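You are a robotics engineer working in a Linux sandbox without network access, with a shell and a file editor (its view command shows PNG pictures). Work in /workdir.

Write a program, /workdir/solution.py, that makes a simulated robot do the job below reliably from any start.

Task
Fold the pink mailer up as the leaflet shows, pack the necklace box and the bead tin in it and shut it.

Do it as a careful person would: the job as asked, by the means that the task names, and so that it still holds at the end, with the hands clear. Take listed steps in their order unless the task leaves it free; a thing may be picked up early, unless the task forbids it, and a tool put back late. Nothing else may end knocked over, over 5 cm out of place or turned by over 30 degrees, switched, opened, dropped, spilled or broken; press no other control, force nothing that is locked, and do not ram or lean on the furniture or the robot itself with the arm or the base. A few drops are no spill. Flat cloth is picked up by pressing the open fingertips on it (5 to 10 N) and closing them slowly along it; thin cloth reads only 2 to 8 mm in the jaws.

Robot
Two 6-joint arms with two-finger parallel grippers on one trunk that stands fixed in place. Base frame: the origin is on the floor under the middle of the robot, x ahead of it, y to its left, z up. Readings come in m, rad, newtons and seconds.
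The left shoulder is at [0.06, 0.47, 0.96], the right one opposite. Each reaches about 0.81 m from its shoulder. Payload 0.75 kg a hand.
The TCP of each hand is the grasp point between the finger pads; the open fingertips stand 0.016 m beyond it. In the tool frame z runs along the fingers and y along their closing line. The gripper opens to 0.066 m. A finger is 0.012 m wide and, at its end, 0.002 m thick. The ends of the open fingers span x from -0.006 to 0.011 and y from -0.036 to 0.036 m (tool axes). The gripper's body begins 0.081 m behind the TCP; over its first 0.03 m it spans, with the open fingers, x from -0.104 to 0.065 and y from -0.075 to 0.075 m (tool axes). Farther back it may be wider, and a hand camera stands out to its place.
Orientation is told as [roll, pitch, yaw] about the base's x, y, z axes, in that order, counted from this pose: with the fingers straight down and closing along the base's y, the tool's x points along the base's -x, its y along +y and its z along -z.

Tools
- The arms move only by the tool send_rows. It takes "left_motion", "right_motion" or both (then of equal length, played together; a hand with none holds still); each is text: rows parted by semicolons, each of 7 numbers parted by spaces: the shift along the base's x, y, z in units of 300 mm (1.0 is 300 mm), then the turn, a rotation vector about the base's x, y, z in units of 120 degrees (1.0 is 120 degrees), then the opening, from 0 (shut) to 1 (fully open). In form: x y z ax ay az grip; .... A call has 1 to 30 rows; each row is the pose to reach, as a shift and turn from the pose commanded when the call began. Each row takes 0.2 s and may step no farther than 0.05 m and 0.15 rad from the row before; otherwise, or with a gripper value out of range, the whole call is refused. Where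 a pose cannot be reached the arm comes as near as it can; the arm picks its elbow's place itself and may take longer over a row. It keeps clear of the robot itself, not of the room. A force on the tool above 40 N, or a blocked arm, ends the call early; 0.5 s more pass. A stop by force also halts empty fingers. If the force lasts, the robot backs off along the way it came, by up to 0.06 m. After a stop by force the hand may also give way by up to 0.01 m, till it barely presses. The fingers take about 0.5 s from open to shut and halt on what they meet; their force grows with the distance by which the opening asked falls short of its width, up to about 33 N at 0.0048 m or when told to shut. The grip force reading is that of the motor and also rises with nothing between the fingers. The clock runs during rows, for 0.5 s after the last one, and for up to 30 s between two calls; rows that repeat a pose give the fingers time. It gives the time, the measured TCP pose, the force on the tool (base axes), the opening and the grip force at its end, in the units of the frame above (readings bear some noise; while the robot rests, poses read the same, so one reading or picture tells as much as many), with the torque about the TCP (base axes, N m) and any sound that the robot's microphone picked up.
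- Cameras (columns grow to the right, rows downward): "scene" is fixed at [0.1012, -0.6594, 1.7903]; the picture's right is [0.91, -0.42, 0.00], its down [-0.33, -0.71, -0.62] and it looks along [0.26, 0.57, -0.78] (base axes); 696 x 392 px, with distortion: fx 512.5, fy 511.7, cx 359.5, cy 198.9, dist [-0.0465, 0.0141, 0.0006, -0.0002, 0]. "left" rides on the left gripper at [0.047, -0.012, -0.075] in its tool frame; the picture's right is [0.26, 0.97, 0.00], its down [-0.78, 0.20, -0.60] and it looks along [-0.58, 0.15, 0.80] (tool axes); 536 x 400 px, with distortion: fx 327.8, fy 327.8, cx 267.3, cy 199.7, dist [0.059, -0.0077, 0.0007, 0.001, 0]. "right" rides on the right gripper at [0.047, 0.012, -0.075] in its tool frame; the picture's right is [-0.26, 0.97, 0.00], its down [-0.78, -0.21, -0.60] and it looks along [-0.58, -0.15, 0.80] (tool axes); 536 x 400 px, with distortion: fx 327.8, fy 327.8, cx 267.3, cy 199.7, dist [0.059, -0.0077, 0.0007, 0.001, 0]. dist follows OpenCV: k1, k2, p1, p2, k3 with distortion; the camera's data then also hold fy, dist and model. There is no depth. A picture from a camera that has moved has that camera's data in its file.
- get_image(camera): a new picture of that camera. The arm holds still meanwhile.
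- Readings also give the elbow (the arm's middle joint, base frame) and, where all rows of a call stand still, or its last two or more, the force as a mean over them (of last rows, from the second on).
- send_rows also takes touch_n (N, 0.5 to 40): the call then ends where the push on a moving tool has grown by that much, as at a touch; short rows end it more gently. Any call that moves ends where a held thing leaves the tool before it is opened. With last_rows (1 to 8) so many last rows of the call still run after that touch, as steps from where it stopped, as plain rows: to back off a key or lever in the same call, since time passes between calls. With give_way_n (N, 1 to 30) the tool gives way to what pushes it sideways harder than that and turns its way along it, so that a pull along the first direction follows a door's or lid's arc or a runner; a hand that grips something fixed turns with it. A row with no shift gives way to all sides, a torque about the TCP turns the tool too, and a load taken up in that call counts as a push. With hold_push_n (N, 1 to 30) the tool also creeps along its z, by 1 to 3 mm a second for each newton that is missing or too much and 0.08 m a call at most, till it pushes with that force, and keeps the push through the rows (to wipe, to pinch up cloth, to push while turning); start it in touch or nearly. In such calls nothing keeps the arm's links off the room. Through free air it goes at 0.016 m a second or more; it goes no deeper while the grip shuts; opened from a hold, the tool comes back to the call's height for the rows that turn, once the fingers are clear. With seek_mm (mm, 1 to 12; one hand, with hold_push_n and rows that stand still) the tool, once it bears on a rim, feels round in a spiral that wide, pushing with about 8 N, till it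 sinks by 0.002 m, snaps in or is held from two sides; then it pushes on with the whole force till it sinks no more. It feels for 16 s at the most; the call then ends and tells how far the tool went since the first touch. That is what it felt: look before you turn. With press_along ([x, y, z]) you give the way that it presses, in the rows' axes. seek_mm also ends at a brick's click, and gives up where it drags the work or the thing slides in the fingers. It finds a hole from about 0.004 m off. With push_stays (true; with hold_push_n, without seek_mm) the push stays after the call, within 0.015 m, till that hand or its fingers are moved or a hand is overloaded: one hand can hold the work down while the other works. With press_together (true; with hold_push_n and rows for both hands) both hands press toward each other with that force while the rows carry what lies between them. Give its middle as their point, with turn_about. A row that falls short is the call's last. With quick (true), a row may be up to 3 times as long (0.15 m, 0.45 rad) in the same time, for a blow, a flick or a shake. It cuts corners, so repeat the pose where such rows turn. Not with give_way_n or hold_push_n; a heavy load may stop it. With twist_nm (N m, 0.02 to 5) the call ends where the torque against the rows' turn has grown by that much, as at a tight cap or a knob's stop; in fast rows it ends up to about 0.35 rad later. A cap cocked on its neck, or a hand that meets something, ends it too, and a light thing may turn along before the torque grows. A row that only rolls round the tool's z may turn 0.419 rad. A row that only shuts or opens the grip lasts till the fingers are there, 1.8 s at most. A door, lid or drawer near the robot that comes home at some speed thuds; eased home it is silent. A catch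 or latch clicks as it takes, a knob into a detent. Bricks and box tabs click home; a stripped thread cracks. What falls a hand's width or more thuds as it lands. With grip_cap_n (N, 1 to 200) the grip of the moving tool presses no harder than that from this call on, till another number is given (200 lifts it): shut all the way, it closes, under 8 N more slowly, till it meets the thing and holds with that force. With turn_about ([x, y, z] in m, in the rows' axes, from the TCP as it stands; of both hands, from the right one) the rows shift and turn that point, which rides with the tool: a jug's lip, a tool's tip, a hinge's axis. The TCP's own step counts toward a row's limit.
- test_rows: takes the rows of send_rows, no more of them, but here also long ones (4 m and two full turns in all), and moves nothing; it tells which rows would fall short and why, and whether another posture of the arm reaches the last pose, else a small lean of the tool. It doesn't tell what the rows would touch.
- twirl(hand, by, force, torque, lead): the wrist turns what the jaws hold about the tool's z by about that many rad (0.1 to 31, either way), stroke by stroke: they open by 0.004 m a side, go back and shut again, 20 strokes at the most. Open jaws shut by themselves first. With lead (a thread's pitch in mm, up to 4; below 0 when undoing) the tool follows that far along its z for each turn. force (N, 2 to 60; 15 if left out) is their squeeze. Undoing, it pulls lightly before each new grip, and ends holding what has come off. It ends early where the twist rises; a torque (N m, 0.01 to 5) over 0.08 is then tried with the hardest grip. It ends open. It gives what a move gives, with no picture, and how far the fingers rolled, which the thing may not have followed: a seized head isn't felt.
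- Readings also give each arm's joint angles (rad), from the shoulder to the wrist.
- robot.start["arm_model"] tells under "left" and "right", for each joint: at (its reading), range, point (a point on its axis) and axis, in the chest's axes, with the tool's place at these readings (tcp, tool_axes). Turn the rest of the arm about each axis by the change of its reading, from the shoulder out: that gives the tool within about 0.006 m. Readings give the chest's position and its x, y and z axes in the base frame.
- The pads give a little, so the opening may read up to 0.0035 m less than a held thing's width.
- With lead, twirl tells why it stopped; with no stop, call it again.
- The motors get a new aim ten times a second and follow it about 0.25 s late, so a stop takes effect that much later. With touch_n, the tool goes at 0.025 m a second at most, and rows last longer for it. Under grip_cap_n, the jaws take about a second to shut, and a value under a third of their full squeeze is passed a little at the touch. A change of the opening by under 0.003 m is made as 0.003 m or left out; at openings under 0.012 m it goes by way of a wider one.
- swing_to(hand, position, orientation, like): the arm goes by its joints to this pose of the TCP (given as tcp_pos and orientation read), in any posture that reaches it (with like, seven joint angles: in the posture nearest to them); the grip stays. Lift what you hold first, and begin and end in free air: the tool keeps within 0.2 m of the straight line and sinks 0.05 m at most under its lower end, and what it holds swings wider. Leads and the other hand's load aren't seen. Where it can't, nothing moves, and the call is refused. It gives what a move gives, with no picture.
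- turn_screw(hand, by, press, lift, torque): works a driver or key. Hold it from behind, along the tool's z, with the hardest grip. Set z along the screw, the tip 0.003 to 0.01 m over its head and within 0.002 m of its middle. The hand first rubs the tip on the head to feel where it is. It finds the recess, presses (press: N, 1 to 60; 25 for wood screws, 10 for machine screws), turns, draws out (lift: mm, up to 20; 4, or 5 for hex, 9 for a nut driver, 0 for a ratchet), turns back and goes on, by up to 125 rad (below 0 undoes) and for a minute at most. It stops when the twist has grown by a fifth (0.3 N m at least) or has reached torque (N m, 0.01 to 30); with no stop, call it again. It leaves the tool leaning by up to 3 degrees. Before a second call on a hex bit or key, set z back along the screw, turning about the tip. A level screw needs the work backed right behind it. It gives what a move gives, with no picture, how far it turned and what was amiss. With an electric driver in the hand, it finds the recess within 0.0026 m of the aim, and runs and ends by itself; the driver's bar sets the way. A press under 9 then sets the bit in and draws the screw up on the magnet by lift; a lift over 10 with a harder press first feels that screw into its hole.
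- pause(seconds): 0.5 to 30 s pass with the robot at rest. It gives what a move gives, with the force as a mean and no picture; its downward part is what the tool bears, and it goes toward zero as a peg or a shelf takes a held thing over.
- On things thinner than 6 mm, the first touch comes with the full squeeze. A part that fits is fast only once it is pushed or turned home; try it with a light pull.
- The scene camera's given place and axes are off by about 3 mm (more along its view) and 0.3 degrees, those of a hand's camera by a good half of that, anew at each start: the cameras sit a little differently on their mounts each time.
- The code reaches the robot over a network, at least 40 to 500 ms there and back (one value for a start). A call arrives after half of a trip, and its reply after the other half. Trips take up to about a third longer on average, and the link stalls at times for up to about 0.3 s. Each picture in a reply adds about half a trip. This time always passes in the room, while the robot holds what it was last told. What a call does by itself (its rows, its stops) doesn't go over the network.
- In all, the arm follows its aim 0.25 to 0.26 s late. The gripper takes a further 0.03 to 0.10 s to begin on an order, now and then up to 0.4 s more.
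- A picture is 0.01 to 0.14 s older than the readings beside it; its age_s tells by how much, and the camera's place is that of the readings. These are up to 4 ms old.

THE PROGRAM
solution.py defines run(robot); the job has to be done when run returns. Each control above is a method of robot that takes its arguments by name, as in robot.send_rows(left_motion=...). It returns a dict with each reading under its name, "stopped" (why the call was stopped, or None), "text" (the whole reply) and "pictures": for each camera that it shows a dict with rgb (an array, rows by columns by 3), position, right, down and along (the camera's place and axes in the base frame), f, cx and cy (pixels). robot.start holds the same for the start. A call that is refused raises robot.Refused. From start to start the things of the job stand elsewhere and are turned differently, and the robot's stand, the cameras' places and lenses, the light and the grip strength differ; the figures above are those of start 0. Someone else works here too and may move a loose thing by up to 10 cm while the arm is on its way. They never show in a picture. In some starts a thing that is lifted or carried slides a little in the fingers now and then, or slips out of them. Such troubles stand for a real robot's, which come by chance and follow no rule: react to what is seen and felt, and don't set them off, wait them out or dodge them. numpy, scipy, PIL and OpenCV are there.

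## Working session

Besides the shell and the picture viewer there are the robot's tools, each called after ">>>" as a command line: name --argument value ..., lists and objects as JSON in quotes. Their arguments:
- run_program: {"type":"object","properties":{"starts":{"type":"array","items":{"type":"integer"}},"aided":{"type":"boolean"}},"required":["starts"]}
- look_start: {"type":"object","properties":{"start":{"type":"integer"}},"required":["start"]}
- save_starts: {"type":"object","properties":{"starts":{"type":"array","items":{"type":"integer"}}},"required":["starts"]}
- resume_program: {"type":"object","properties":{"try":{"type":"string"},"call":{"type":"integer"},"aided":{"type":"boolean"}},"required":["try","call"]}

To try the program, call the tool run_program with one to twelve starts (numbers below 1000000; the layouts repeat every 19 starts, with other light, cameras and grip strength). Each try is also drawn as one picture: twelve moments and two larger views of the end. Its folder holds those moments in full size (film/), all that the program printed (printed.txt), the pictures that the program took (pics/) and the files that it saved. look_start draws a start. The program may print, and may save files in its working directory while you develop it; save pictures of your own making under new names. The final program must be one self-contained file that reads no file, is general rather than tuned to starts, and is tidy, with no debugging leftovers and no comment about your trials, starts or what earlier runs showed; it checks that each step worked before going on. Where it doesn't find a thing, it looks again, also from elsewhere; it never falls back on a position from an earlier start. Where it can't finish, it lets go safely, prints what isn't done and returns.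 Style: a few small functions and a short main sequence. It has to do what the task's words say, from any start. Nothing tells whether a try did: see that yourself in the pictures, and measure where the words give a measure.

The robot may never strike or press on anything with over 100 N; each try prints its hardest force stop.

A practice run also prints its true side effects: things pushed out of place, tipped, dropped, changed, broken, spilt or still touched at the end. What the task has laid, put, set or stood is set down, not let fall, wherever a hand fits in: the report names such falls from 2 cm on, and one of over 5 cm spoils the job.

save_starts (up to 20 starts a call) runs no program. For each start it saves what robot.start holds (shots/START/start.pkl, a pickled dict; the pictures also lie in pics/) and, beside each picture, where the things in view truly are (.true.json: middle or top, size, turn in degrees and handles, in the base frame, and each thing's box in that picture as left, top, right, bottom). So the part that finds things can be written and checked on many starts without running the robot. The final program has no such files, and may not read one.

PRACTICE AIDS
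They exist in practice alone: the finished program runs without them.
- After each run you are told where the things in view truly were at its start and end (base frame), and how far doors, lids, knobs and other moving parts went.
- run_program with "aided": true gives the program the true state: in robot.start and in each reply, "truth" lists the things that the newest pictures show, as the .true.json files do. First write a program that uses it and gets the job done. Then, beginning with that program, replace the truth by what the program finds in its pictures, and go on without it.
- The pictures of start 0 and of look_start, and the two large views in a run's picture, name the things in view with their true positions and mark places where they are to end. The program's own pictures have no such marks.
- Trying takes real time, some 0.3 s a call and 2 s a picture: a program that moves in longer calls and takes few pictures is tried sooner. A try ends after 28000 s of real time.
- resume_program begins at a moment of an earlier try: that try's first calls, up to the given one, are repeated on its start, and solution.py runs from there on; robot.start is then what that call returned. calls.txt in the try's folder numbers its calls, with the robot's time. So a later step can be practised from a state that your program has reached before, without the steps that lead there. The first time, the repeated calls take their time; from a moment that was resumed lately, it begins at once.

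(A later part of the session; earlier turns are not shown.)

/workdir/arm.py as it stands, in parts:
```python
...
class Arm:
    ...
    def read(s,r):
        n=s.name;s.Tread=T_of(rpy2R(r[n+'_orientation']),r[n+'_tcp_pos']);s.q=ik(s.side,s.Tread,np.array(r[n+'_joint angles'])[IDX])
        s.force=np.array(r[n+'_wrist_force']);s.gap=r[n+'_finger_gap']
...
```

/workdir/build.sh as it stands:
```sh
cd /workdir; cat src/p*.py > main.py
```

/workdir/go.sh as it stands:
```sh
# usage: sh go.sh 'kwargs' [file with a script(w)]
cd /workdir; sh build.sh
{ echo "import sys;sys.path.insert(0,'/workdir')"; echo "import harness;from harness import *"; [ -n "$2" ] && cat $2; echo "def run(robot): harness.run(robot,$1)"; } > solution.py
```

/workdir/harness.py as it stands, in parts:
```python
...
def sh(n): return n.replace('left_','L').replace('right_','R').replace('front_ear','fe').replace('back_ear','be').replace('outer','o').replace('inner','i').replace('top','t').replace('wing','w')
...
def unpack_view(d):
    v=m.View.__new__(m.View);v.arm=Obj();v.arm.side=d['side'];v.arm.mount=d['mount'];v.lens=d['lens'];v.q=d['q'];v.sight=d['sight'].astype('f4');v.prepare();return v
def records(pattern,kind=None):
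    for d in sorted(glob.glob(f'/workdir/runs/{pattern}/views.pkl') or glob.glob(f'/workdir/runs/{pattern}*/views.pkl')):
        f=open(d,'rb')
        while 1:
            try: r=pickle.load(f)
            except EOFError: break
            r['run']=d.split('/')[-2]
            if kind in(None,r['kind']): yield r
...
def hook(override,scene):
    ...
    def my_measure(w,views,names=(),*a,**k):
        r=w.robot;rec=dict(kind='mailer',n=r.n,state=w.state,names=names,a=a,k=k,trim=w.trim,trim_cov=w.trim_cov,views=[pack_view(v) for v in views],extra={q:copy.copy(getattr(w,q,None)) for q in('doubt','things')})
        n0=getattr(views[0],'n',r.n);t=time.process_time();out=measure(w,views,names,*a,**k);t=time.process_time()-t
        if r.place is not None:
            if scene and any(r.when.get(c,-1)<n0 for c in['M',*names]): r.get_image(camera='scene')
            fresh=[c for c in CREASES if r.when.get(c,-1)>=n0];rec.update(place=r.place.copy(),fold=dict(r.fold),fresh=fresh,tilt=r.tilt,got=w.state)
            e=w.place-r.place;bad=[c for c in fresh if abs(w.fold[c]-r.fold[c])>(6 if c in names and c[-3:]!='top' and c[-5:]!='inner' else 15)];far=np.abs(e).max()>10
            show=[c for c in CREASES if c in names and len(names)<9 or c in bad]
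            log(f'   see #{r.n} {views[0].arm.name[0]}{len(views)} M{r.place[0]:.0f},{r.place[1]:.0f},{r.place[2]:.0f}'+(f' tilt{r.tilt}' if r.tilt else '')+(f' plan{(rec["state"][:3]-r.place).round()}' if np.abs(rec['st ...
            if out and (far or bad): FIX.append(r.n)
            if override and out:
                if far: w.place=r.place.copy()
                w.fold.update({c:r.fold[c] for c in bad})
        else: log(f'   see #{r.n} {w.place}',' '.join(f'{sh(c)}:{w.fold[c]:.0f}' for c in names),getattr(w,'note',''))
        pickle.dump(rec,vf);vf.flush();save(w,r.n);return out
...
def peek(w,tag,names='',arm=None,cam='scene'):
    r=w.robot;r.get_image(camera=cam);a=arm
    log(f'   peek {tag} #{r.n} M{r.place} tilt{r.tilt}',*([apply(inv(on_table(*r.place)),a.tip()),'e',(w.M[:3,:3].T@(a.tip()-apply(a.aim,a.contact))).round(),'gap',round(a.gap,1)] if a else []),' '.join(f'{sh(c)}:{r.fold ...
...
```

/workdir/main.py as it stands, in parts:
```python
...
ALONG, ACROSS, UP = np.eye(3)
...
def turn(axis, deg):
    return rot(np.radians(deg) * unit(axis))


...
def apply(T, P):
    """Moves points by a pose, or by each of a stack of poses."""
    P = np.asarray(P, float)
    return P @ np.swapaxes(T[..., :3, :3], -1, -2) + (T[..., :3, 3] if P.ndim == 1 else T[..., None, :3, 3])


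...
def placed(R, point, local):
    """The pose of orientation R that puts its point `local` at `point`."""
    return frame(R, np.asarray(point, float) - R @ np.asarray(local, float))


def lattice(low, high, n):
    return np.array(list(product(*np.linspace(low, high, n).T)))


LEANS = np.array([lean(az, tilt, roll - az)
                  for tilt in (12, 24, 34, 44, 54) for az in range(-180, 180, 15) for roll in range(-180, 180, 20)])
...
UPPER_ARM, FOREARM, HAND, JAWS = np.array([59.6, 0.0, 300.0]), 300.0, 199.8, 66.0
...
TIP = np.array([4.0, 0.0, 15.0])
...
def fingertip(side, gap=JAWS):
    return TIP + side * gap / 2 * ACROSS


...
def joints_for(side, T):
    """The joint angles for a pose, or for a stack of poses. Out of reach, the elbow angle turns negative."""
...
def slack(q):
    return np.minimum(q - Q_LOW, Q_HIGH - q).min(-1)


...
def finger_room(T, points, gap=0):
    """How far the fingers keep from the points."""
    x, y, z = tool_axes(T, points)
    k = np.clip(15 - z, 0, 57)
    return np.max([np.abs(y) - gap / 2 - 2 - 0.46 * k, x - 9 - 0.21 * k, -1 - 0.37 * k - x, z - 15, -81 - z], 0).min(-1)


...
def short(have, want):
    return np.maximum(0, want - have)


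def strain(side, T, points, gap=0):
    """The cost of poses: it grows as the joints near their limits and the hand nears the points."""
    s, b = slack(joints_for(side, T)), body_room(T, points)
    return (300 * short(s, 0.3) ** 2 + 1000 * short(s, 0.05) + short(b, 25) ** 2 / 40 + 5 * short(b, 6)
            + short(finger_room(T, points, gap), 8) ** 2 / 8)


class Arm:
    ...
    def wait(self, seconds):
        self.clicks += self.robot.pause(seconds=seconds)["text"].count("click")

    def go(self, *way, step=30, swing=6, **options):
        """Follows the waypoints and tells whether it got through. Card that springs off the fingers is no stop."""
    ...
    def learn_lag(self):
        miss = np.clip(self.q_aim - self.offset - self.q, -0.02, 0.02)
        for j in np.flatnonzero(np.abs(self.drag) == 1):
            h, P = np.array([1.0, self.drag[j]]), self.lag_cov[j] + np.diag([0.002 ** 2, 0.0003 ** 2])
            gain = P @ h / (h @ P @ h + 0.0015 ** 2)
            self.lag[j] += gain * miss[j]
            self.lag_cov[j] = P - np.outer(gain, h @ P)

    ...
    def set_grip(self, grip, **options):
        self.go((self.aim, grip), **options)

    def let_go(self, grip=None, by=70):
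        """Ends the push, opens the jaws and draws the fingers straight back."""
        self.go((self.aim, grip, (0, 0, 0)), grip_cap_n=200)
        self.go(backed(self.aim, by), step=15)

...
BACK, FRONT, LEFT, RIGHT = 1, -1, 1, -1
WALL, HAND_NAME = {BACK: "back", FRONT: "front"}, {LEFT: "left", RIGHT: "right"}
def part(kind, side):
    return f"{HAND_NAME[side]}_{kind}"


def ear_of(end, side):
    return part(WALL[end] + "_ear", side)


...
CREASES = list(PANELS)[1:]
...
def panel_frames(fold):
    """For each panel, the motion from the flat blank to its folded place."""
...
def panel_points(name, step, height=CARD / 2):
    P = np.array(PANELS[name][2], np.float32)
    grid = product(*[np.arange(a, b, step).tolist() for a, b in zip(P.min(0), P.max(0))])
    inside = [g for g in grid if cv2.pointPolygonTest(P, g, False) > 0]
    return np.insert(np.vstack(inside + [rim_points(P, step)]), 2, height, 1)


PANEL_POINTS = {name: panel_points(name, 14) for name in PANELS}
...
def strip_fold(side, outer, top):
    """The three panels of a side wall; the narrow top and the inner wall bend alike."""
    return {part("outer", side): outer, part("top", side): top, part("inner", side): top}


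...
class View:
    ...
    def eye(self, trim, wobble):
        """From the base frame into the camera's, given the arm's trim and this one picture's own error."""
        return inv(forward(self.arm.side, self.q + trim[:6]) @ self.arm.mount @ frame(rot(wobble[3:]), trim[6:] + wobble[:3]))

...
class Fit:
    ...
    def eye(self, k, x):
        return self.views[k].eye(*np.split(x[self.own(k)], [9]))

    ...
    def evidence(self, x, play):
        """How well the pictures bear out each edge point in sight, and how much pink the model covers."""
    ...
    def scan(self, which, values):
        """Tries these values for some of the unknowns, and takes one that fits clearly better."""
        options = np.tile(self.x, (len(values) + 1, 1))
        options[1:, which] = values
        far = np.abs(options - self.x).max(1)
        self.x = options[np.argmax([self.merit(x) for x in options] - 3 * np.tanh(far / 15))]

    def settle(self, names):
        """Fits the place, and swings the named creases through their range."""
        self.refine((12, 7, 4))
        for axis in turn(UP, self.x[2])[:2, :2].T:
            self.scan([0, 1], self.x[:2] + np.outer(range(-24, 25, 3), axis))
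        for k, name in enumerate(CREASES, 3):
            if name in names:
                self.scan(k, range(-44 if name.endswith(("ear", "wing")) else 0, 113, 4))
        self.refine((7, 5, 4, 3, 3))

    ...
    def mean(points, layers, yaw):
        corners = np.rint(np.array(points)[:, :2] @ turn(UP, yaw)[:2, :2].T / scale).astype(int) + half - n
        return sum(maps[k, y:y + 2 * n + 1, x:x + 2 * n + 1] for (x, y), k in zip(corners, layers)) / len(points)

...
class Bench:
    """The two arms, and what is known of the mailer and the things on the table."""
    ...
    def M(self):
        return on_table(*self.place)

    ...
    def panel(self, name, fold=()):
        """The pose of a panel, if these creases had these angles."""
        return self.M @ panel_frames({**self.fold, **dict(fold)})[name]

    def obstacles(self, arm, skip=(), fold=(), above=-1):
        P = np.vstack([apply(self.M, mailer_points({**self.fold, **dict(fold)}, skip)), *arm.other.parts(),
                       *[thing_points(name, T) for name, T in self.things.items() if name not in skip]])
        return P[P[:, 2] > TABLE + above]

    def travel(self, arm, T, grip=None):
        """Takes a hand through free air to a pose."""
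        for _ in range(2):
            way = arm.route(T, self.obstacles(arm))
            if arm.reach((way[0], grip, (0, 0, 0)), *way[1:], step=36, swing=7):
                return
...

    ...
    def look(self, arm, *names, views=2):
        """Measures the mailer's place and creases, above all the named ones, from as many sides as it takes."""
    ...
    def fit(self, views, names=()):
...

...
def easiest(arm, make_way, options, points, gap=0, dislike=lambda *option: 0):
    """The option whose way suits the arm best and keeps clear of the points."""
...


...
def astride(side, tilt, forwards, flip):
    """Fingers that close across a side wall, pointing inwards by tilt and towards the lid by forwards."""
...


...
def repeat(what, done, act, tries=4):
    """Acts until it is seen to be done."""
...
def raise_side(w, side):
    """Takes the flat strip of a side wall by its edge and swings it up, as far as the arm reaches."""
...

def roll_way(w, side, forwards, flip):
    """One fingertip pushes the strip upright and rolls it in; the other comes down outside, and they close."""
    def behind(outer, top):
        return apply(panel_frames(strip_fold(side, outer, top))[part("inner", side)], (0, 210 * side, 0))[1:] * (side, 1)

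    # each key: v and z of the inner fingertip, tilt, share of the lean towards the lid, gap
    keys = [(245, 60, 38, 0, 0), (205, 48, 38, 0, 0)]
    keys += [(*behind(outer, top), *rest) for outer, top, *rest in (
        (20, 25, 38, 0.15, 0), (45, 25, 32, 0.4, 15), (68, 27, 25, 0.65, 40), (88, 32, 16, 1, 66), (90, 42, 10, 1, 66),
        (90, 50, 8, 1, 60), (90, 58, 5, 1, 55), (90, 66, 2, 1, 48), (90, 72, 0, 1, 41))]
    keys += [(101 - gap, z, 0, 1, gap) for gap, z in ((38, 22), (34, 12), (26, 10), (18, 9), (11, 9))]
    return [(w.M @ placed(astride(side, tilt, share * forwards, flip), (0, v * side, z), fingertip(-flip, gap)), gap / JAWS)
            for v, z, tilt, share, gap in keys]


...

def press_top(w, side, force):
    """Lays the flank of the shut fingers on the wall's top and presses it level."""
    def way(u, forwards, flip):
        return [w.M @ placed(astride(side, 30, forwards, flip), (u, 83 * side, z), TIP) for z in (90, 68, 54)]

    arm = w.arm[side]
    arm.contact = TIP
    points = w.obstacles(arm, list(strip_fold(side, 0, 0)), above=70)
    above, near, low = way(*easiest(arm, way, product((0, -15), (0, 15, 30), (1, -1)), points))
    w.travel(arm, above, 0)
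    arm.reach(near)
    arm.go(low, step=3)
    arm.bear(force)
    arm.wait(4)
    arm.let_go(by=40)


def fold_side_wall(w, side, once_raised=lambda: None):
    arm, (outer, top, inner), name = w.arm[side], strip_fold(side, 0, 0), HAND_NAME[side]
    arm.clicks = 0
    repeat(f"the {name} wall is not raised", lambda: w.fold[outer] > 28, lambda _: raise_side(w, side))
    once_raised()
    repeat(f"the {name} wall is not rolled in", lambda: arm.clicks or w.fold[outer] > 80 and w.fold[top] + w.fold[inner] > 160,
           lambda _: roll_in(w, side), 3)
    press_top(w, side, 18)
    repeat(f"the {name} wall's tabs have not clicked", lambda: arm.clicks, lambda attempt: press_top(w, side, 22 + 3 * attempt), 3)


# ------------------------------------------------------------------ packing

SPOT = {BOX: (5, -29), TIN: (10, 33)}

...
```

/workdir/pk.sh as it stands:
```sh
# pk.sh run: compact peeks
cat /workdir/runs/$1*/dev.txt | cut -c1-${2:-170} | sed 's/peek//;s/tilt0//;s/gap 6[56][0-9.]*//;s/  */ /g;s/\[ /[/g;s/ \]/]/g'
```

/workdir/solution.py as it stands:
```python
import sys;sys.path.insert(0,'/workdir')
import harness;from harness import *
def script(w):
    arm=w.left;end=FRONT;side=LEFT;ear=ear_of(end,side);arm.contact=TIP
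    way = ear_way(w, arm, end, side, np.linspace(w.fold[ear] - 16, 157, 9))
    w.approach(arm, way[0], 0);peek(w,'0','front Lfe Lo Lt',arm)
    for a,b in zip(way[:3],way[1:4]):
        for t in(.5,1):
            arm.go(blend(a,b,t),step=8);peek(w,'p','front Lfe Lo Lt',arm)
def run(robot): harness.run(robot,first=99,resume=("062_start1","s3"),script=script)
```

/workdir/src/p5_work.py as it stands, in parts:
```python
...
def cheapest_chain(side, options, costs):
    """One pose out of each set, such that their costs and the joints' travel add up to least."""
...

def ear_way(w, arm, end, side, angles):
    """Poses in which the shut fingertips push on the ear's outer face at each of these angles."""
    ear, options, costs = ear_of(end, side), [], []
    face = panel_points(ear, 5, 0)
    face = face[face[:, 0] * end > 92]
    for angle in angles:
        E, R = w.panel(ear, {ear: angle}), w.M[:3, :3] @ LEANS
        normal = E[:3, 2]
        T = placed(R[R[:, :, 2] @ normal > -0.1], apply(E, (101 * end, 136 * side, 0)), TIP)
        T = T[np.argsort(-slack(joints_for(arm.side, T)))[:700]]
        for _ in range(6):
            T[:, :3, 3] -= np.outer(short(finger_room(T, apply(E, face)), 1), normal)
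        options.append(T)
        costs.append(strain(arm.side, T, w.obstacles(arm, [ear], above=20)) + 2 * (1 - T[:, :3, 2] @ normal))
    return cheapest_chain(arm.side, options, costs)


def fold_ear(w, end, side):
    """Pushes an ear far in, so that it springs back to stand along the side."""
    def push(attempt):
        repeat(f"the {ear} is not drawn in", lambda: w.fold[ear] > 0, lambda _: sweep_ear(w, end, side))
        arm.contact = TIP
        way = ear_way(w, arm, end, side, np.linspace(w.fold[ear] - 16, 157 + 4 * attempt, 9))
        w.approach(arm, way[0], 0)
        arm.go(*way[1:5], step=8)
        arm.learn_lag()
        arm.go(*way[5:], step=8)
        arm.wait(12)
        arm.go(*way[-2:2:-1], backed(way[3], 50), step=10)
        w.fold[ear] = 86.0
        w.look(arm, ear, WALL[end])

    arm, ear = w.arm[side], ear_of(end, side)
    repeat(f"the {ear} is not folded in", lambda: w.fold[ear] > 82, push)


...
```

View /workdir/v/a.png

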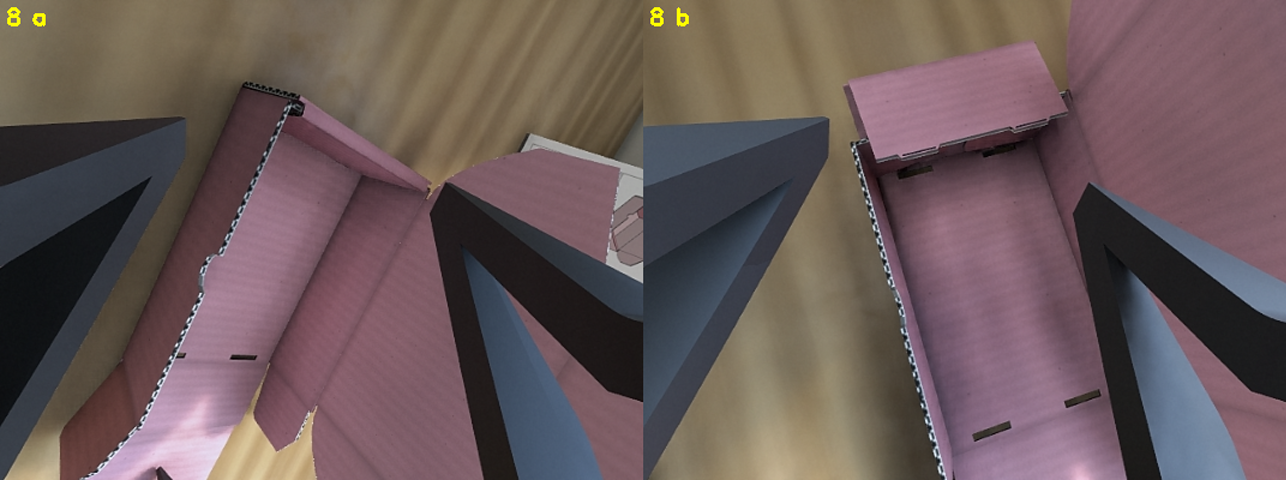

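```bash
cd /workdir && python3 - <<'E'
p='src/p5_work.py';s=open(p).read()
a=s.index('def roll_way(');b=s.index('def press_top')
s=s[:a]+'''def roll_way(w, side, curled, forwards, flip):
    """One fingertip pushes the strip upright and rolls it in; the other comes down outside, and they close, rising.

    A strip that is curled already is pushed upright by the outer fingertip.
    """
    def behind(outer, top, v=210, kind="inner"):
        return apply(panel_frames(strip_fold(side, outer, top))[part(kind, side)], (0, v * side, 0))[1:] * (side, 1)

    # each key: v and z of the inner fingertip, tilt, share of the lean towards the lid, gap
    if curled:
        keys = [(*behind(outer, 0, 150, "outer") + (out, 0) + JAWS * turn(UP, -tilt)[:2, 0] * -1, tilt, share, JAWS)
                for outer, out, tilt, share in ((35, 45, 50, 0), (35, 20, 50, 0), (35, 0, 50, 0.1), (50, 0, 44, 0.3), (65, 0, 34, 0.6),
                                                (80, 0, 22, 1), (90, 0, 13, 1))]
    else:
        keys = [(245, 60, 38, 0, 0), (205, 48, 38, 0, 0)] + [(*behind(outer, top), *rest) for outer, top, *rest in (
            (20, 25, 38, 0.15, 0), (45, 25, 32, 0.4, 15), (68, 27, 25, 0.65, 40), (88, 32, 16, 1, JAWS), (90, 42, 10, 1, JAWS))]
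    keys += [(*behind(90, top), tilt, 1, gap) for top, tilt, gap in ((50, 8, 60), (58, 5, 55), (66, 2, 48), (72, 0, 42))]
    keys += [(101 - gap, z, 0, 1, gap) for gap, z in ((41, 20), (38, 6), (30, 7), (22, 10), (15, 14), (11, 17))]
    return [(w.M @ placed(astride(side, tilt, share * forwards, flip), (0, v * side, z), fingertip(-flip, gap)), gap / JAWS)
            for v, z, tilt, share, gap in keys]


def seat_tabs(w, side, forwards, flip):
    """Slides down the shut wall with a light pinch, which draws the inner wall's tabs into their slots."""
    arm = w.arm[side]
    high, low = [w.M @ placed(astride(side, 0, forwards, flip), (0, 95 * side, z), TIP) for z in (27, 14)]
    for force in (11, 14, 17):
        if not arm.clicks:
            arm.set_grip(0.23)
            arm.go(high, step=5)
            arm.set_grip(0, grip_cap_n=force)
            arm.go((low, None, -1.5 * force * UP), step=1.5)
            arm.go((low, None, (0, 0, 0)))
            peek(w, 'seat', 'Lo Lt Li Ro Rt Ri', arm)


def roll_in(w, side, curled):
    """Rolls the raised strip in over the ears and locks it."""
    arm, strip = w.arm[side], strip_fold(side, 90, 90)
    arm.contact = TIP
    points = w.obstacles(arm, [*strip, ear_of(BACK, side), ear_of(FRONT, side)], above=70)
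    option = easiest(arm, lambda *option: roll_way(w, side, curled, *option), product((24, 28, 34, 40), (1, -1)), points, 30)
    way = roll_way(w, side, curled, *option)
    w.travel(arm, *way[0])
    for first, last, step in ((1, 5, 8), (5, 7, 8), (7, 13, 4)):
        arm.go(*way[first:last], step=step)
        arm.learn_lag()
        peek(w, 'roll', 'Lo Lt Li Ro Rt Ri', arm)
    arm.go(*way[13:], (way[-1][0], 0), step=2)
    arm.wait(8)
    peek(w, 'shut', 'Lo Lt Li Ro Rt Ri', arm)
    seat_tabs(w, side, *option)
    arm.let_go(0.45, 95)
    w.fold.update(strip)
    w.look(arm, *strip)


'''+s[b:]
a=s.index('def fold_side_wall');b=s.index('# ------------------------------------------------------------------ packing')
s=s[:a]+'''def fold_side_wall(w, side, once_raised=lambda: None):
    def lock(_):
        roll_in(w, side, w.fold[top] + w.fold[inner] > 60)
        if w.fold[outer] > 80:
            press_top(w, side, 20)

    arm, (outer, top, inner), name = w.arm[side], strip_fold(side, 0, 0), HAND_NAME[side]
    arm.clicks = 0
    repeat(f"the {name} wall is not raised", lambda: w.fold[outer] > 26, lambda _: raise_side(w, side))
    once_raised()
    repeat(f"the {name} wall's tabs have not clicked", lambda: arm.clicks, lock)


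'''+s[b:]
open(p,'w').write(s)
p='src/p3_sight.py';s=open(p).read()
s=s.replace('''            if name in names:
                self.scan(k, range(-44''','''            if name in names and name.endswith("outer"):
                self.scan([k, k + 1, k + 2], lattice((0, 0), (90, 90), 10)[:, [0, 1, 1]])
            if name in names:
                self.scan(k, range(-44''')
open(p,'w').write(s)
E
cat > x/roll1.py <<'E'
def script(w):
    side=SIDE;w.arm[side].clicks=0
    roll_in(w,side,CURLED)
E
sed -i 's/def run(robot): harness/def run(robot): harness/' go.sh
( echo "SIDE=1;CURLED=False"; cat x/roll1.py ) > x/tmp.py; sed -i 's/^    roll_in/    m.roll_in/' x/tmp.py x/roll1.py; sh go.sh 'first=99,resume=("062_start8","337"),script=script' x/tmp.py; python3 - <<'E'
import sys;sys.path.insert(0,'/workdir')
from main import *
np.set_printoptions(precision=1,suppress=True)
class W: M=np.eye(4)
for c in (0,1):
  print([ (apply(T,fingertip(1,g*66))[1:].round().tolist(),apply(T,fingertip(-1,g*66))[1:].round().tolist()) for T,g in roll_way(W,1,c,24,1)][:9])
print(CREASES)
E
```

```text
[([245.0, 60.0], [245.0, 60.0]), ([205.0, 48.0], [205.0, 48.0]), ([178.0, 67.0], [178.0, 67.0]), ([156.0, 86.0], [143.0, 94.0]), ([137.0, 87.0], [100.0, 103.0]), ([124.0, 74.0], [61.0, 91.0]), ([117.0, 65.0], [52.0, 75.0]), ([111.0, 55.0], [52.0, 63.0]), ([109.0, 47.0], [54.0, 51.0])]
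[([186.0, 30.0], [144.0, 80.0]), ([161.0, 30.0], [119.0, 80.0]), ([141.0, 30.0], [99.0, 80.0]), ([133.0, 40.0], [85.0, 86.0]), ([121.0, 49.0], [67.0, 84.0]), ([109.0, 54.0], [48.0, 77.0]), ([100.0, 54.0], [35.0, 68.0]), ([111.0, 55.0], [52.0, 63.0]), ([109.0, 47.0], [54.0, 51.0])]
['front', 'back', 'lid', 'flap', 'left_front_ear', 'left_back_ear', 'left_outer', 'left_top', 'left_inner', 'left_wing', 'right_front_ear', 'right_back_ear', 'right_outer', 'right_top', 'right_inner', 'right_wing']
```

>>> resume_program --try "062_start8" --call 337 --aided true

```text
start 8: the program ran to its end; ended at 843 s after 28 calls; force stops 0; side effects: order box right inner is still touched; picture: runs/069_start8/film.png
truly, at the start (base frame, m): pink mailer middle [0.336, 0.216, 0.741], turned -98.0 degrees; necklace box middle [0.394, -0.185, 0.758], turned -18.0 degrees; pink mailer inside top [0.34, 0.216, 0.743], turned -98.0 degrees; bead tin middle [0.355, -0.282, 0.757], turned 158.0 degrees; pink mailer left back ear middle [0.445, 0.324, 0.741], turned to 0.0 degrees (shut 90.0, open 0.0); pink mailer back wall middle [0.428, 0.203, 0.741], turned to -0.0 degrees (shut 90.0, open 0.0); pink mailer left outer wall middle [0.355, 0.345, 0.741], turned to 0.0 degrees (shut 90.0, open 0.0); pink mailer left lid wing middle [0.536, 0.298, 0.741], turned to 0.0 degrees (shut 90.0, open 0.0); pink mailer left wall top middle [0.36, 0.379, 0.741], turned to 0.0 degrees (shut 90.0, open 0.0); pink mailer lid middle [0.518, 0.189, 0.741], turned to -0.0 degrees (shut 90.0, open 0.0); pink mailer left inner wall middle [0.365, 0.413, 0.741], turned to 0.0 degrees (shut 90.0, open 0.0); pink mailer left front ear middle [0.263, 0.351, 0.741], turned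 to -0.0 degrees (shut 90.0, open 0.0); blue bead board middle [0.379, -0.223, 0.744], turned -22.0 degrees; pink mailer front wall middle [0.244, 0.23, 0.741], turned to 0.0 degrees (shut 90.0, open 0.0); pink mailer tuck flap middle [0.605, 0.176, 0.741], turned to -0.0 degrees (shut 90.0, open 0.0); pink mailer right back ear middle [0.409, 0.082, 0.741], turned to 0.0 degrees (shut 90.0, open 0.0)
truly, at the end (base frame, m): pink mailer middle [0.409, 0.144, 0.742], turned -92.0 degrees; necklace box middle [0.394, -0.185, 0.758], turned -18.0 degrees; pink mailer inside top [0.413, 0.144, 0.743], turned -92.0 degrees; bead tin middle [0.355, -0.282, 0.757], turned 158.0 degrees; pink mailer right inner wall middle [0.401, -0.054, 0.741], turned to 0.2 degrees (shut 90.0, open 0.0); pink mailer right wall top middle [0.403, -0.02, 0.741], turned to -0.2 degrees (shut 90.0, open 0.0); pink mailer right outer wall middle [0.404, 0.015, 0.742], turned to -0.0 degrees (shut 90.0, open 0.0); pink mailer right front ear middle [0.334, 0.026, 0.771], turned to -17.4 degrees (shut 90.0, open 0.0); pink mailer tuck flap middle [0.479, 0.142, 0.952], turned to -0.0 degrees (shut 90.0, open 0.0); pink mailer lid middle [0.476, 0.142, 0.864], turned to -0.3 degrees (shut 90.0, open 0.0); pink mailer right back ear middle [0.472, 0.02, 0.772], turned to -10.5 degrees (shut 90.0, open 0.0); pink mailer left wall top middle [0.413, 0.24, 0.805], turned to 80.6 degrees (shut 90.0, open 0.0); pink mailer left lid wing middle [0.48, 0.252, 0.865], turned to 0.0 degrees (shut 90.0, open 0.0); pink mailer front wall middle [0.347, 0.147, 0.773], turned to 88.0 degrees (shut 90.0, open 0.0); blue bead board middle [0.379, -0.223, 0.744], turned -22.0 degrees; pink mailer right lid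 wing middle [0.471, 0.031, 0.865], turned to 0.5 degrees (shut 90.0, open 0.0)
truly, parts that move: pink mailer left back ear turns from 90 (shut) to 0 (open) degrees: 0 at the start, -52.5 to 151.6 on the way, 89.5 at the end; pink mailer back wall turns from 90 (shut) to 0 (open) degrees: -0 at the start, -0.1 to 146.1 on the way, 87.5 at the end; pink mailer left outer wall turns from 90 (shut) to 0 (open) degrees: 0 at the start, -1.6 to 90.4 on the way, 89.6 at the end; pink mailer left lid wing turns from 90 (shut) to 0 (open) degrees: 0 at the start, 0 to 0 on the way, 0 at the end; pink mailer left wall top turns from 90 (shut) to 0 (open) degrees: 0 at the start, -0.1 to 98.1 on the way, 80.6 at the end; pink mailer lid turns from 90 (shut) to 0 (open) degrees: -0 at the start, -0.3 to 0.1 on the way, -0.3 at the end; pink mailer left inner wall turns from 90 (shut) to 0 (open) degrees: 0 at the start, 0 to 110.1 on the way, 98.7 at the end; pink mailer left front ear turns from 90 (shut) to 0 (open) degrees: -0 at the start, -53.9 to 139 on the way, 89.5 at the end
OK #364 t838 real110 fixes[364]
```

```bash
cd /workdir && sh pk.sh 069 | sed 's/ R[oti]:[-0-9.?]*//g'; ( echo "SIDE=-1;CURLED=False"; cat x/roll1.py ) > x/tmp.py; sh go.sh 'first=99,resume=("062_start10","573"),script=script' x/tmp.py
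```

```text
roll_in #337 t776 1 False
 roll #343 M[411. 144. -3.] tilt1 [-4.1 122.9 96.] e [-1. 2. 1.] gap 39.8 Lo:82.2 Lt:17.0 Li:5.1
 roll #345 M[411. 144. -3.] [-0.7 87.3 72.6] e [2. -0. 3.] Lo:90.4 Lt:68.4 Li:11.7
 roll #347 M[411. 144. -3.] [-2. 83.8 9.] e [3. -1. 3.] gap 37.4 Lo:89.9 Lt:98.1 Li:54.6
 shut #350 M[409. 145. -2.] tilt2 [-0.9 97.2 15.4] e [0. 0. -2.] gap 8.3 Lo:90.0 Lt:70.2 Li:109.9
 !! 354 ['heard: click, click']
 seat #356 M[409. 145. -2.] [-0.8 97.2 14.2] e [0. 1. 0.] gap 8.6 Lo:89.9 Lt:80.9 Li:99.5
 see #364 l2 M409,144,-2 e[-1.7 2.5 -0.1] Lo:90(89) Lt:81(98)* Li:99(82)* 
== end OK #364 t838 real110
 end #365 M[409. 144. -2.] front:87.9 back:87.5? Lfe:89.5? Lbe:89.6? Lo:89.6? Lt:80.6 Li:98.7? Rfe:-17.4 Rbe:-10.5
```

>>> resume_program --try "062_start10" --call 573 --aided true

```text
start 10: the program ran to its end; ended at 1459 s after 33 calls; force stops 0; side effects: order box left side is still touched; order box left inner is still touched; picture: runs/070_start10/film.png
truly, at the start (base frame, m): pink mailer middle [0.315, 0.112, 0.741], turned -89.0 degrees; necklace box middle [0.33, -0.316, 0.758], turned 129.0 degrees; pink mailer inside top [0.319, 0.112, 0.743], turned -89.0 degrees; bead tin middle [0.415, -0.257, 0.757], turned -55.0 degrees; pink mailer front wall middle [0.222, 0.11, 0.741], turned to 0.0 degrees (shut 90.0, open 0.0); pink mailer right outer wall middle [0.317, -0.018, 0.741], turned to 0.0 degrees (shut 90.0, open 0.0); pink mailer right front ear middle [0.226, -0.012, 0.741], turned to -0.0 degrees (shut 90.0, open 0.0); pink mailer right wall top middle [0.318, -0.052, 0.741], turned to 0.0 degrees (shut 90.0, open 0.0); pink mailer right inner wall middle [0.319, -0.087, 0.741], turned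 to 0.0 degrees (shut 90.0, open 0.0); pink mailer back wall middle [0.408, 0.114, 0.741], turned to -0.0 degrees (shut 90.0, open 0.0); pink mailer right back ear middle [0.409, -0.008, 0.741], turned to 0.0 degrees (shut 90.0, open 0.0); blue bead board middle [0.362, -0.294, 0.744], turned 125.0 degrees; pink mailer left front ear middle [0.22, 0.233, 0.741], turned to -0.0 degrees (shut 90.0, open 0.0); pink mailer left outer wall middle [0.312, 0.242, 0.741], turned to 0.0 degrees (shut 90.0, open 0.0); pink mailer left back ear middle [0.404, 0.237, 0.741], turned to 0.0 degrees (shut 90.0, open 0.0); pink mailer left wall top middle [0.311, 0.277, 0.741], turned to 0.0 degrees (shut 90.0, open 0.0)
truly, at the end (base frame, m): pink mailer middle [0.304, 0.135, 0.741], turned -77.0 degrees; necklace box middle [0.33, -0.316, 0.758], turned 129.0 degrees; pink mailer inside top [0.307, 0.136, 0.743], turned -77.0 degrees; bead tin middle [0.415, -0.257, 0.757], turned -55.0 degrees; pink mailer left inner wall middle [0.283, 0.224, 0.773], turned to 89.5 degrees (shut 90.0, open 0.0); pink mailer left outer wall middle [0.282, 0.231, 0.773], turned to 90.0 degrees (shut 90.0, open 0.0); pink mailer left wall top middle [0.283, 0.227, 0.804], turned to 91.0 degrees (shut 90.0, open 0.0); pink mailer left front ear middle [0.249, 0.22, 0.772], turned to 89.6 degrees (shut 90.0, open 0.0); pink mailer left back ear middle [0.316, 0.235, 0.772], turned to 89.6 degrees (shut 90.0, open 0.0); pink mailer front wall middle [0.243, 0.121, 0.773], turned to 89.6 degrees (shut 90.0, open 0.0); pink mailer left lid wing middle [0.341, 0.256, 0.865], turned to 1.2 degrees (shut 90.0, open 0.0); pink mailer back wall middle [0.364, 0.148, 0.773], turned to 89.2 degrees (shut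 90.0, open 0.0); pink mailer lid middle [0.366, 0.149, 0.864], turned to -0.3 degrees (shut 90.0, open 0.0); pink mailer right wall top middle [0.324, 0.042, 0.805], turned to 79.8 degrees (shut 90.0, open 0.0); pink mailer right front ear middle [0.291, 0.034, 0.772], turned to 89.6 degrees (shut 90.0, open 0.0); pink mailer right inner wall middle [0.324, 0.045, 0.775], turned to 99.5 degrees (shut 90.0, open 0.0)
truly, parts that move: pink mailer front wall turns from 90 (shut) to 0 (open) degrees: 0 at the start, -0.7 to 150.6 on the way, 89.6 at the end; pink mailer right outer wall turns from 90 (shut) to 0 (open) degrees: 0 at the start, -5.1 to 90.4 on the way, 89.6 at the end; pink mailer right front ear turns from 90 (shut) to 0 (open) degrees: -0 at the start, -37.6 to 148.1 on the way, 89.6 at the end; pink mailer right wall top turns from 90 (shut) to 0 (open) degrees: 0 at the start, -0.2 to 99.1 on the way, 79.8 at the end; pink mailer right inner wall turns from 90 (shut) to 0 (open) degrees: 0 at the start, -1.6 to 106.8 on the way, 99.5 at the end; pink mailer back wall turns from 90 (shut) to 0 (open) degrees: -0 at the start, -0.1 to 144.6 on the way, 89.2 at the end; pink mailer right back ear turns from 90 (shut) to 0 (open) degrees: 0 at the start, -19.7 to 156.9 on the way, 89.5 at the end; pink mailer left front ear turns from 90 (shut) to 0 (open) degrees: -0 at the start, -51.8 to 162.7 on the way, 89.6 at the end
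OK #605 t1456 real137 fixes[]
```

```bash
cd /workdir && sh pk.sh 070 | sed 's/ L[oti]:[-0-9.?]*//g'
```

```text
roll_in #573 t1388 -1 False
 roll #577 M[301. 131. 12.] [0.1 -121. 91.7] e [-0. -3. -3.] gap 40.0 Ro:82.5 Rt:16.6 Ri:4.6
 roll #579 M[301. 131. 12.] [3.1 -86.8 73.1] e [2. -2. 3.] Ro:90.4 Rt:67.1 Ri:11.6
 !! 580 ['stopped in row 19 (right hand): the held thing left the tool; the commanded pose is now the measured one']
 roll #583 M[301. 132. 12.] [-1.4 -81.5 8.8] e [1. 1. 3.] gap 37.4 Ro:90.2 Rt:98.9 Ri:53.5
 shut #586 M[302. 132. 12.] tilt3 [-0.7 -94.1 19.5] e [3. 2. 2.] gap 8.6 Ro:89.9 Rt:73.4 Ri:106.8
 !! 590 ['heard: click, click']
 seat #592 M[304. 135. 13.] [-1.4 -95. 30.7] e [6. 3. 17.] gap 9.0 Ro:89.7 Rt:79.6 Ri:100.7
 see #605 r2 M304,135,13 e[-4.7 -0.3 -0.3] Ro:90?(90) Rt:80(90) Ri:100(90) 
== end OK #605 t1456 real137
 end #606 M[304. 135. 13.] front:89.6 back:89.2 Lfe:89.6 Lbe:89.6 Rfe:89.6 Rbe:89.6? Ro:89.7? Rt:79.8 Ri:99.5
```

```bash
cd /workdir && python3 - <<'E'
p='src/p5_work.py';s=open(p).read()
s=s.replace("((41, 20), (38, 6), (30, 7), (22, 10), (15, 14), (11, 17))","((41, 20), (38, 6), (30, 7), (22, 9), (11, 12))")
s=s.replace("for z in (27, 14)]","for z in (23, 13)]")
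open(p,'w').write(s)
E
( echo "SIDE=-1;CURLED=True"; cat x/roll1.py ) > x/tmp.py; sh go.sh 'first=99,resume=("062_start10","611"),script=script' x/tmp.py
```

```text
(no output)
```

>>> resume_program --try "062_start10" --call 611 --aided true

```text
start 10: the program ran to its end; ended at 1541 s after 33 calls; force stops 0; side effects: order box left side is still touched; order box left inner is still touched; picture: runs/071_start10/film.png
truly, at the start (base frame, m): pink mailer middle [0.315, 0.112, 0.741], turned -89.0 degrees; necklace box middle [0.33, -0.316, 0.758], turned 129.0 degrees; pink mailer inside top [0.319, 0.112, 0.743], turned -89.0 degrees; bead tin middle [0.415, -0.257, 0.757], turned -55.0 degrees; pink mailer front wall middle [0.222, 0.11, 0.741], turned to 0.0 degrees (shut 90.0, open 0.0); pink mailer right outer wall middle [0.317, -0.018, 0.741], turned to 0.0 degrees (shut 90.0, open 0.0); pink mailer right front ear middle [0.226, -0.012, 0.741], turned to -0.0 degrees (shut 90.0, open 0.0); pink mailer right wall top middle [0.318, -0.052, 0.741], turned to 0.0 degrees (shut 90.0, open 0.0); pink mailer right inner wall middle [0.319, -0.087, 0.741], turned to 0.0 degrees (shut 90.0, open 0.0); pink mailer back wall middle [0.408, 0.114, 0.741], turned to -0.0 degrees (shut 90.0, open 0.0); pink mailer right back ear middle [0.409, -0.008, 0.741], turned to 0.0 degrees (shut 90.0, open 0.0); blue bead board middle [0.362, -0.294, 0.744], turned 125.0 degrees; pink mailer left front ear middle [0.22, 0.233, 0.741], turned to -0.0 degrees (shut 90.0, open 0.0); pink mailer left outer wall middle [0.312, 0.242, 0.741], turned to 0.0 degrees (shut 90.0, open 0.0); pink mailer left back ear middle [0.404, 0.237,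 0.741], turned to 0.0 degrees (shut 90.0, open 0.0); pink mailer left wall top middle [0.311, 0.277, 0.741], turned to 0.0 degrees (shut 90.0, open 0.0)
truly, at the end (base frame, m): pink mailer middle [0.303, 0.133, 0.741], turned -78.0 degrees; necklace box middle [0.33, -0.316, 0.758], turned 129.0 degrees; pink mailer inside top [0.307, 0.134, 0.743], turned -78.0 degrees; bead tin middle [0.415, -0.257, 0.757], turned -55.0 degrees; pink mailer left inner wall middle [0.284, 0.223, 0.773], turned to 89.8 degrees (shut 90.0, open 0.0); pink mailer left outer wall middle [0.282, 0.23, 0.773], turned to 89.8 degrees (shut 90.0, open 0.0); pink mailer left wall top middle [0.283, 0.226, 0.804], turned to 90.7 degrees (shut 90.0, open 0.0); pink mailer left front ear middle [0.249, 0.219, 0.772], turned to 89.6 degrees (shut 90.0, open 0.0); pink mailer left back ear middle [0.316, 0.234, 0.772], turned to 89.6 degrees (shut 90.0, open 0.0); pink mailer front wall middle [0.243, 0.12, 0.773], turned to 89.6 degrees (shut 90.0, open 0.0); pink mailer left lid wing middle [0.341, 0.255, 0.865], turned to 1.2 degrees (shut 90.0, open 0.0); pink mailer back wall middle [0.364, 0.147, 0.773], turned to 89.2 degrees (shut 90.0, open 0.0); pink mailer right lid wing middle [0.389, 0.039, 0.865], turned to -0.9 degrees (shut 90.0, open 0.0); pink mailer right wall top middle [0.323, 0.04, 0.805], turned to 79.9 degrees (shut 90.0, open 0.0); pink mailer lid middle [0.365, 0.147, 0.864], turned to -0.3 degrees (shut 90.0, open 0.0); pink mailer right outer wall middle [0.324, 0.037, 0.773], turned to 89.6 degrees (shut 90.0, open 0.0)
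truly, parts that move: pink mailer front wall turns from 90 (shut) to 0 (open) degrees: 0 at the start, 0 to 89.6 on the way, 89.6 at the end; pink mailer right outer wall turns from 90 (shut) to 0 (open) degrees: 0 at the start, 0 to 90.4 on the way, 89.6 at the end; pink mailer right front ear turns from 90 (shut) to 0 (open) degrees: -0 at the start, -0 to 90.4 on the way, 89.6 at the end; pink mailer right wall top turns from 90 (shut) to 0 (open) degrees: 0 at the start, 0 to 99.4 on the way, 79.9 at the end; pink mailer right inner wall turns from 90 (shut) to 0 (open) degrees: 0 at the start, 0 to 110.2 on the way, 99.3 at the end; pink mailer back wall turns from 90 (shut) to 0 (open) degrees: -0 at the start, -0 to 89.2 on the way, 89.2 at the end; pink mailer right back ear turns from 90 (shut) to 0 (open) degrees: 0 at the start, 0 to 93.8 on the way, 89.5 at the end; pink mailer left front ear turns from 90 (shut) to 0 (open) degrees: -0 at the start, -0 to 89.9 on the way, 89.6 at the end
OK #643 t1538 real140 fixes[]
```

```bash
cd /workdir && sh pk.sh 071 | sed 's/ L[oti]:[-0-9.?]*//g'; ( echo "SIDE=1;CURLED=True"; cat x/roll1.py ) > x/tmp.py; sh go.sh 'first=99,resume=("062_start8","359"),script=script' x/tmp.py
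```

```text
roll_in #611 t1471 -1 True
 roll #618 M[302. 132. 12.] [-1.5 -91.8 67.5] e [-1. 1. 1.] Ro:68.5 Rt:55.7 Ri:48.1
 roll #620 M[302. 132. 12.] tilt1 [2.8 -70.8 56.8] e [5. -5. -4.] Ro:85.3 Rt:56.3 Ri:48.2
 roll #622 M[302. 133. 12.] [-3.8 -83.9 6.4] e [1. -3. 0.] gap 38.0 Ro:88.5 Rt:84.6 Ri:71.0
 shut #625 M[302. 132. 12.] tilt2 [-3.5 -94.4 11.9] e [2. -1. -0.] gap 8.5 Ro:90.0 Rt:69.9 Ri:110.2
 !! 629 ['heard: click, click']
 seat #631 M[303. 133. 12.] [-3.1 -94.3 20.7] e [3. -0. 8.] gap 8.8 Ro:89.7 Rt:80.0 Ri:100.3
 see #643 r2 M303,133,12 plan[-5. -0. -1.] e[-3.8 0.5 0.2] Ro:90(91) Rt:80(92) Ri:99(90) 
== end OK #643 t1538 real140
 end #644 M[303. 133. 12.] front:89.6 back:89.2 Lfe:89.6 Lbe:89.6 Rfe:89.6? Rbe:89.6? Ro:89.6 Rt:79.9 Ri:99.3?
```

>>> resume_program --try "062_start8" --call 359 --aided true

```text
start 8: the program ran to its end; ended at 898 s after 31 calls; force stops 0; side effects: order box right inner is still touched; picture: runs/072_start8/film.png
truly, at the start (base frame, m): pink mailer middle [0.336, 0.216, 0.741], turned -98.0 degrees; necklace box middle [0.394, -0.185, 0.758], turned -18.0 degrees; pink mailer inside top [0.34, 0.216, 0.743], turned -98.0 degrees; bead tin middle [0.355, -0.282, 0.757], turned 158.0 degrees; pink mailer left back ear middle [0.445, 0.324, 0.741], turned to 0.0 degrees (shut 90.0, open 0.0); pink mailer back wall middle [0.428, 0.203, 0.741], turned to -0.0 degrees (shut 90.0, open 0.0); pink mailer left outer wall middle [0.355, 0.345, 0.741], turned to 0.0 degrees (shut 90.0, open 0.0); pink mailer left lid wing middle [0.536, 0.298, 0.741], turned to 0.0 degrees (shut 90.0, open 0.0); pink mailer left wall top middle [0.36, 0.379, 0.741], turned to 0.0 degrees (shut 90.0, open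 0.0); pink mailer lid middle [0.518, 0.189, 0.741], turned to -0.0 degrees (shut 90.0, open 0.0); pink mailer left inner wall middle [0.365, 0.413, 0.741], turned to 0.0 degrees (shut 90.0, open 0.0); pink mailer left front ear middle [0.263, 0.351, 0.741], turned to -0.0 degrees (shut 90.0, open 0.0); blue bead board middle [0.379, -0.223, 0.744], turned -22.0 degrees; pink mailer front wall middle [0.244, 0.23, 0.741], turned to 0.0 degrees (shut 90.0, open 0.0); pink mailer tuck flap middle [0.605, 0.176, 0.741], turned to -0.0 degrees (shut 90.0, open 0.0); pink mailer right back ear middle [0.409, 0.082, 0.741], turned to 0.0 degrees (shut 90.0, open 0.0)
truly, at the end (base frame, m): pink mailer middle [0.411, 0.144, 0.742], turned -93.0 degrees; necklace box middle [0.394, -0.185, 0.758], turned -18.0 degrees; pink mailer inside top [0.415, 0.144, 0.743], turned -93.0 degrees; bead tin middle [0.355, -0.282, 0.757], turned 158.0 degrees; pink mailer right inner wall middle [0.401, -0.055, 0.741], turned to 0.2 degrees (shut 90.0, open 0.0); pink mailer right wall top middle [0.403, -0.021, 0.741], turned to -0.2 degrees (shut 90.0, open 0.0); pink mailer right outer wall middle [0.405, 0.014, 0.742], turned to -0.0 degrees (shut 90.0, open 0.0); pink mailer right front ear middle [0.334, 0.026, 0.771], turned to -17.4 degrees (shut 90.0, open 0.0); pink mailer right back ear middle [0.473, 0.019, 0.772], turned to -10.5 degrees (shut 90.0, open 0.0); pink mailer left wall top middle [0.416, 0.239, 0.805], turned to 80.0 degrees (shut 90.0, open 0.0); pink mailer left front ear middle [0.381, 0.241, 0.773], turned to 89.5 degrees (shut 90.0, open 0.0); pink mailer left outer wall middle [0.416, 0.242, 0.773], turned to 89.6 degrees (shut 90.0, open 0.0); blue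 bead board middle [0.379, -0.223, 0.744], turned -22.0 degrees; pink mailer left inner wall middle [0.415, 0.235, 0.775], turned to 99.2 degrees (shut 90.0, open 0.0); pink mailer right lid wing middle [0.472, 0.03, 0.865], turned to 0.5 degrees (shut 90.0, open 0.0); pink mailer left lid wing middle [0.483, 0.251, 0.865], turned to 0.0 degrees (shut 90.0, open 0.0)
truly, parts that move: pink mailer left back ear turns from 90 (shut) to 0 (open) degrees: 0 at the start, 0 to 90.6 on the way, 89.5 at the end; pink mailer back wall turns from 90 (shut) to 0 (open) degrees: -0 at the start, -0 to 87.6 on the way, 87.6 at the end; pink mailer left outer wall turns from 90 (shut) to 0 (open) degrees: 0 at the start, 0 to 90.4 on the way, 89.6 at the end; pink mailer left lid wing turns from 90 (shut) to 0 (open) degrees: 0 at the start, 0 to 0 on the way, 0 at the end; pink mailer left wall top turns from 90 (shut) to 0 (open) degrees: 0 at the start, 0 to 95.4 on the way, 80 at the end; pink mailer lid turns from 90 (shut) to 0 (open) degrees: -0 at the start, -0.3 to -0 on the way, -0.3 at the end; pink mailer left inner wall turns from 90 (shut) to 0 (open) degrees: 0 at the start, 0 to 110.8 on the way, 99.2 at the end; pink mailer left front ear turns from 90 (shut) to 0 (open) degrees: -0 at the start, -0 to 90.3 on the way, 89.5 at the end
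OK #389 t896 real109 fixes[]
```

```bash
cd /workdir && sh pk.sh 072 | sed 's/ R[oti]:[-0-9.?]*//g'
```

```text
roll_in #359 t826 1 True
 roll #365 M[412. 144. -3.] tilt1 [1.9 96.5 66.1] e [-0. 1. -1.] Lo:66.2 Lt:52.5 Li:60.1
 roll #367 M[412. 144. -3.] tilt1 [-0.1 70.9 61.1] e [-1. 2. 0.] Lo:88.5 Lt:52.5 Li:60.1
 roll #369 M[412. 144. -3.] [1.1 84.7 6.9] e [4. 1. 1.] gap 36.7 Lo:87.9 Lt:72.1 Li:81.4
 shut #372 M[411. 144. -3.] tilt1 [-0.3 97.3 11.8] e [1. -0. -0.] gap 8.3 Lo:90.0 Lt:69.9 Li:110.2
 !! 376 ['heard: click, click']
 seat #378 M[411. 144. -3.] [-1.8 97.7 11.8] e [-0. 1. -1.] gap 8.8 Lo:89.7 Lt:80.2 Li:100.1
 see #389 l2 M411,144,-3 e[-2.8 1.5 0.3] Lo:90(90) Lt:80(94) Li:99(86) 
== end OK #389 t896 real109
 end #390 M[411. 144. -3.] front:87.8? back:87.6? Lfe:89.5 Lbe:89.5? Lo:89.6 Lt:80.0 Li:99.2 Rfe:-17.4 Rbe:-10.5
```

```bash
cd /workdir && python3 - <<'E'
import re
p='src/p5_work.py';s=open(p).read()
s=re.sub(r"\n *peek\(w, [^\n]*","",s)
a=s.index('def ear_way(');b=s.index('def fold_ear')
s=s[:a]+'''def ear_way(w, arm, end, side, angles):
    """Poses in which the shut fingertips push on the ear's outer face: low at first, lest the wall tips in and jams it."""
    ear, options, costs = ear_of(end, side), [], []
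    face = panel_points(ear, 5, 0)
    behind_lid = [apply(w.panel(name), PANEL_POINTS[name][::3] - depth * UP) for name in ("lid", part("wing", side)) for depth in (40, 90)]
    points = np.vstack([w.obstacles(arm, [ear], above=20), *behind_lid])
    for angle in angles:
        E, R = w.panel(ear, {ear: angle}), w.M[:3, :3] @ LEANS
        normal, u, v = E[:3, 2], np.interp(angle, (20, 95), (80, 101)), np.interp(angle, (60, 100), (140, 136))
        T = placed(R[R[:, :, 2] @ normal > -0.1], apply(E, (u * end, v * side, 0)), TIP)
        T = T[np.argsort(-slack(joints_for(arm.side, T)))[:700]]
        for _ in range(6):
            T[:, :3, 3] -= np.outer(short(finger_room(T, apply(E, face[face[:, 0] * end > u - 9])), 1), normal)
        options.append(T)
        costs.append(strain(arm.side, T, points) + 2 * (1 - T[:, :3, 2] @ normal))
    return cheapest_chain(arm.side, options, costs)


'''+s[b:]
open(p,'w').write(s)
E
sh build.sh; cat > t.py <<'E'
from harness import *
from multiprocessing import Pool
def one(r):
    w=m.Bench.__new__(m.Bench);w.place=r['state'][:3];w.fold=dict(zip(CREASES,r['state'][3:]));w.trim=r['trim'];w.trim_cov=r['trim_cov']
    V=[unpack_view(v) for v in r['views']];names=r['names'];f=w.fit(V,names)
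    if len(names)>9: return None
    for _ in range(3):
        b=f.x;f.settle(names)
        if np.abs(f.x-b).max()<8:break
    found,cov=f.evidence(f.x,1);tot=sum(v.odds.clip(0).sum() for v in V)
    bad=[f'{sh(c)}:{r["fold"][c]:.0f}({f.x[3+CREASES.index(c)]:.0f})' for c in r['fresh'] if abs(f.x[3+CREASES.index(c)]-r['fold'][c])>(8 if c[-3:]!='top' and c[-5:]!='inner' else 22)]
    return f"{r['run'][4:]} #{r['n']} {'LR'[V[0].arm.side<0]}{len(V)} n{len(found)} ev{found.mean():.2f} cov{cov/tot:.2f} e{(f.x[:3]-r['place']).round()} {bad if bad else ''}"
R=[r for r in records('062*','mailer') if 'got' in r and np.array_equal(r['got'],r['state'])]
with Pool(2) as p:
    for x in p.map(one,R):
        if x: print(x)
E
OMP_NUM_THREADS=1 OPENBLAS_NUM_THREADS=1 python3 t.py
```

```text
start1 #356 L2 n355 ev0.24 cov0.86 e[ 39.  51. -24.] ['front:90(75)', 'lid:-40(0)', 'Lw:-33(-3)']
start1 #362 L3 n516 ev0.24 cov0.84 e[ 40.  55. -22.] ['front:90(76)', 'lid:-40(-0)', 'Lw:-33(-3)']
start10 #477 R2 n403 ev0.59 cov0.90 e[-1.  0. -1.] 
start10 #498 R1 n194 ev0.58 cov0.94 e[-1.  0. -1.] 
start10 #598 R2 n377 ev0.66 cov0.92 e[-3.  1. -1.] 
start10 #641 R2 n418 ev0.63 cov0.87 e[-4. -0.  0.] 
start10 #647 R3 n583 ev0.66 cov0.89 e[-5.  0. -1.] 
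start10 #695 R2 n413 ev0.61 cov0.83 e[-3.  0. -0.] 
start10 #701 R3 n562 ev0.61 cov0.81 e[-3.  0. -0.] 
start5 #476 R1 n191 ev0.54 cov0.91 e[ 4.  3. -0.] 
start5 #479 R2 n364 ev0.58 cov0.91 e[2. 3. 0.] 
start5 #575 R2 n408 ev0.59 cov0.88 e[ 2.  3. -0.] 
start5 #608 R2 n410 ev0.55 cov0.91 e[ 1.  4. -1.] 
start5 #678 L2 n364 ev0.75 cov0.83 e[ 2. -1.  0.] 
start5 #700 L2 n339 ev0.72 cov0.75 e[ 3.  1. -0.] 
start5 #705 L3 n499 ev0.72 cov0.68 e[ 3.  1. -0.] 
```

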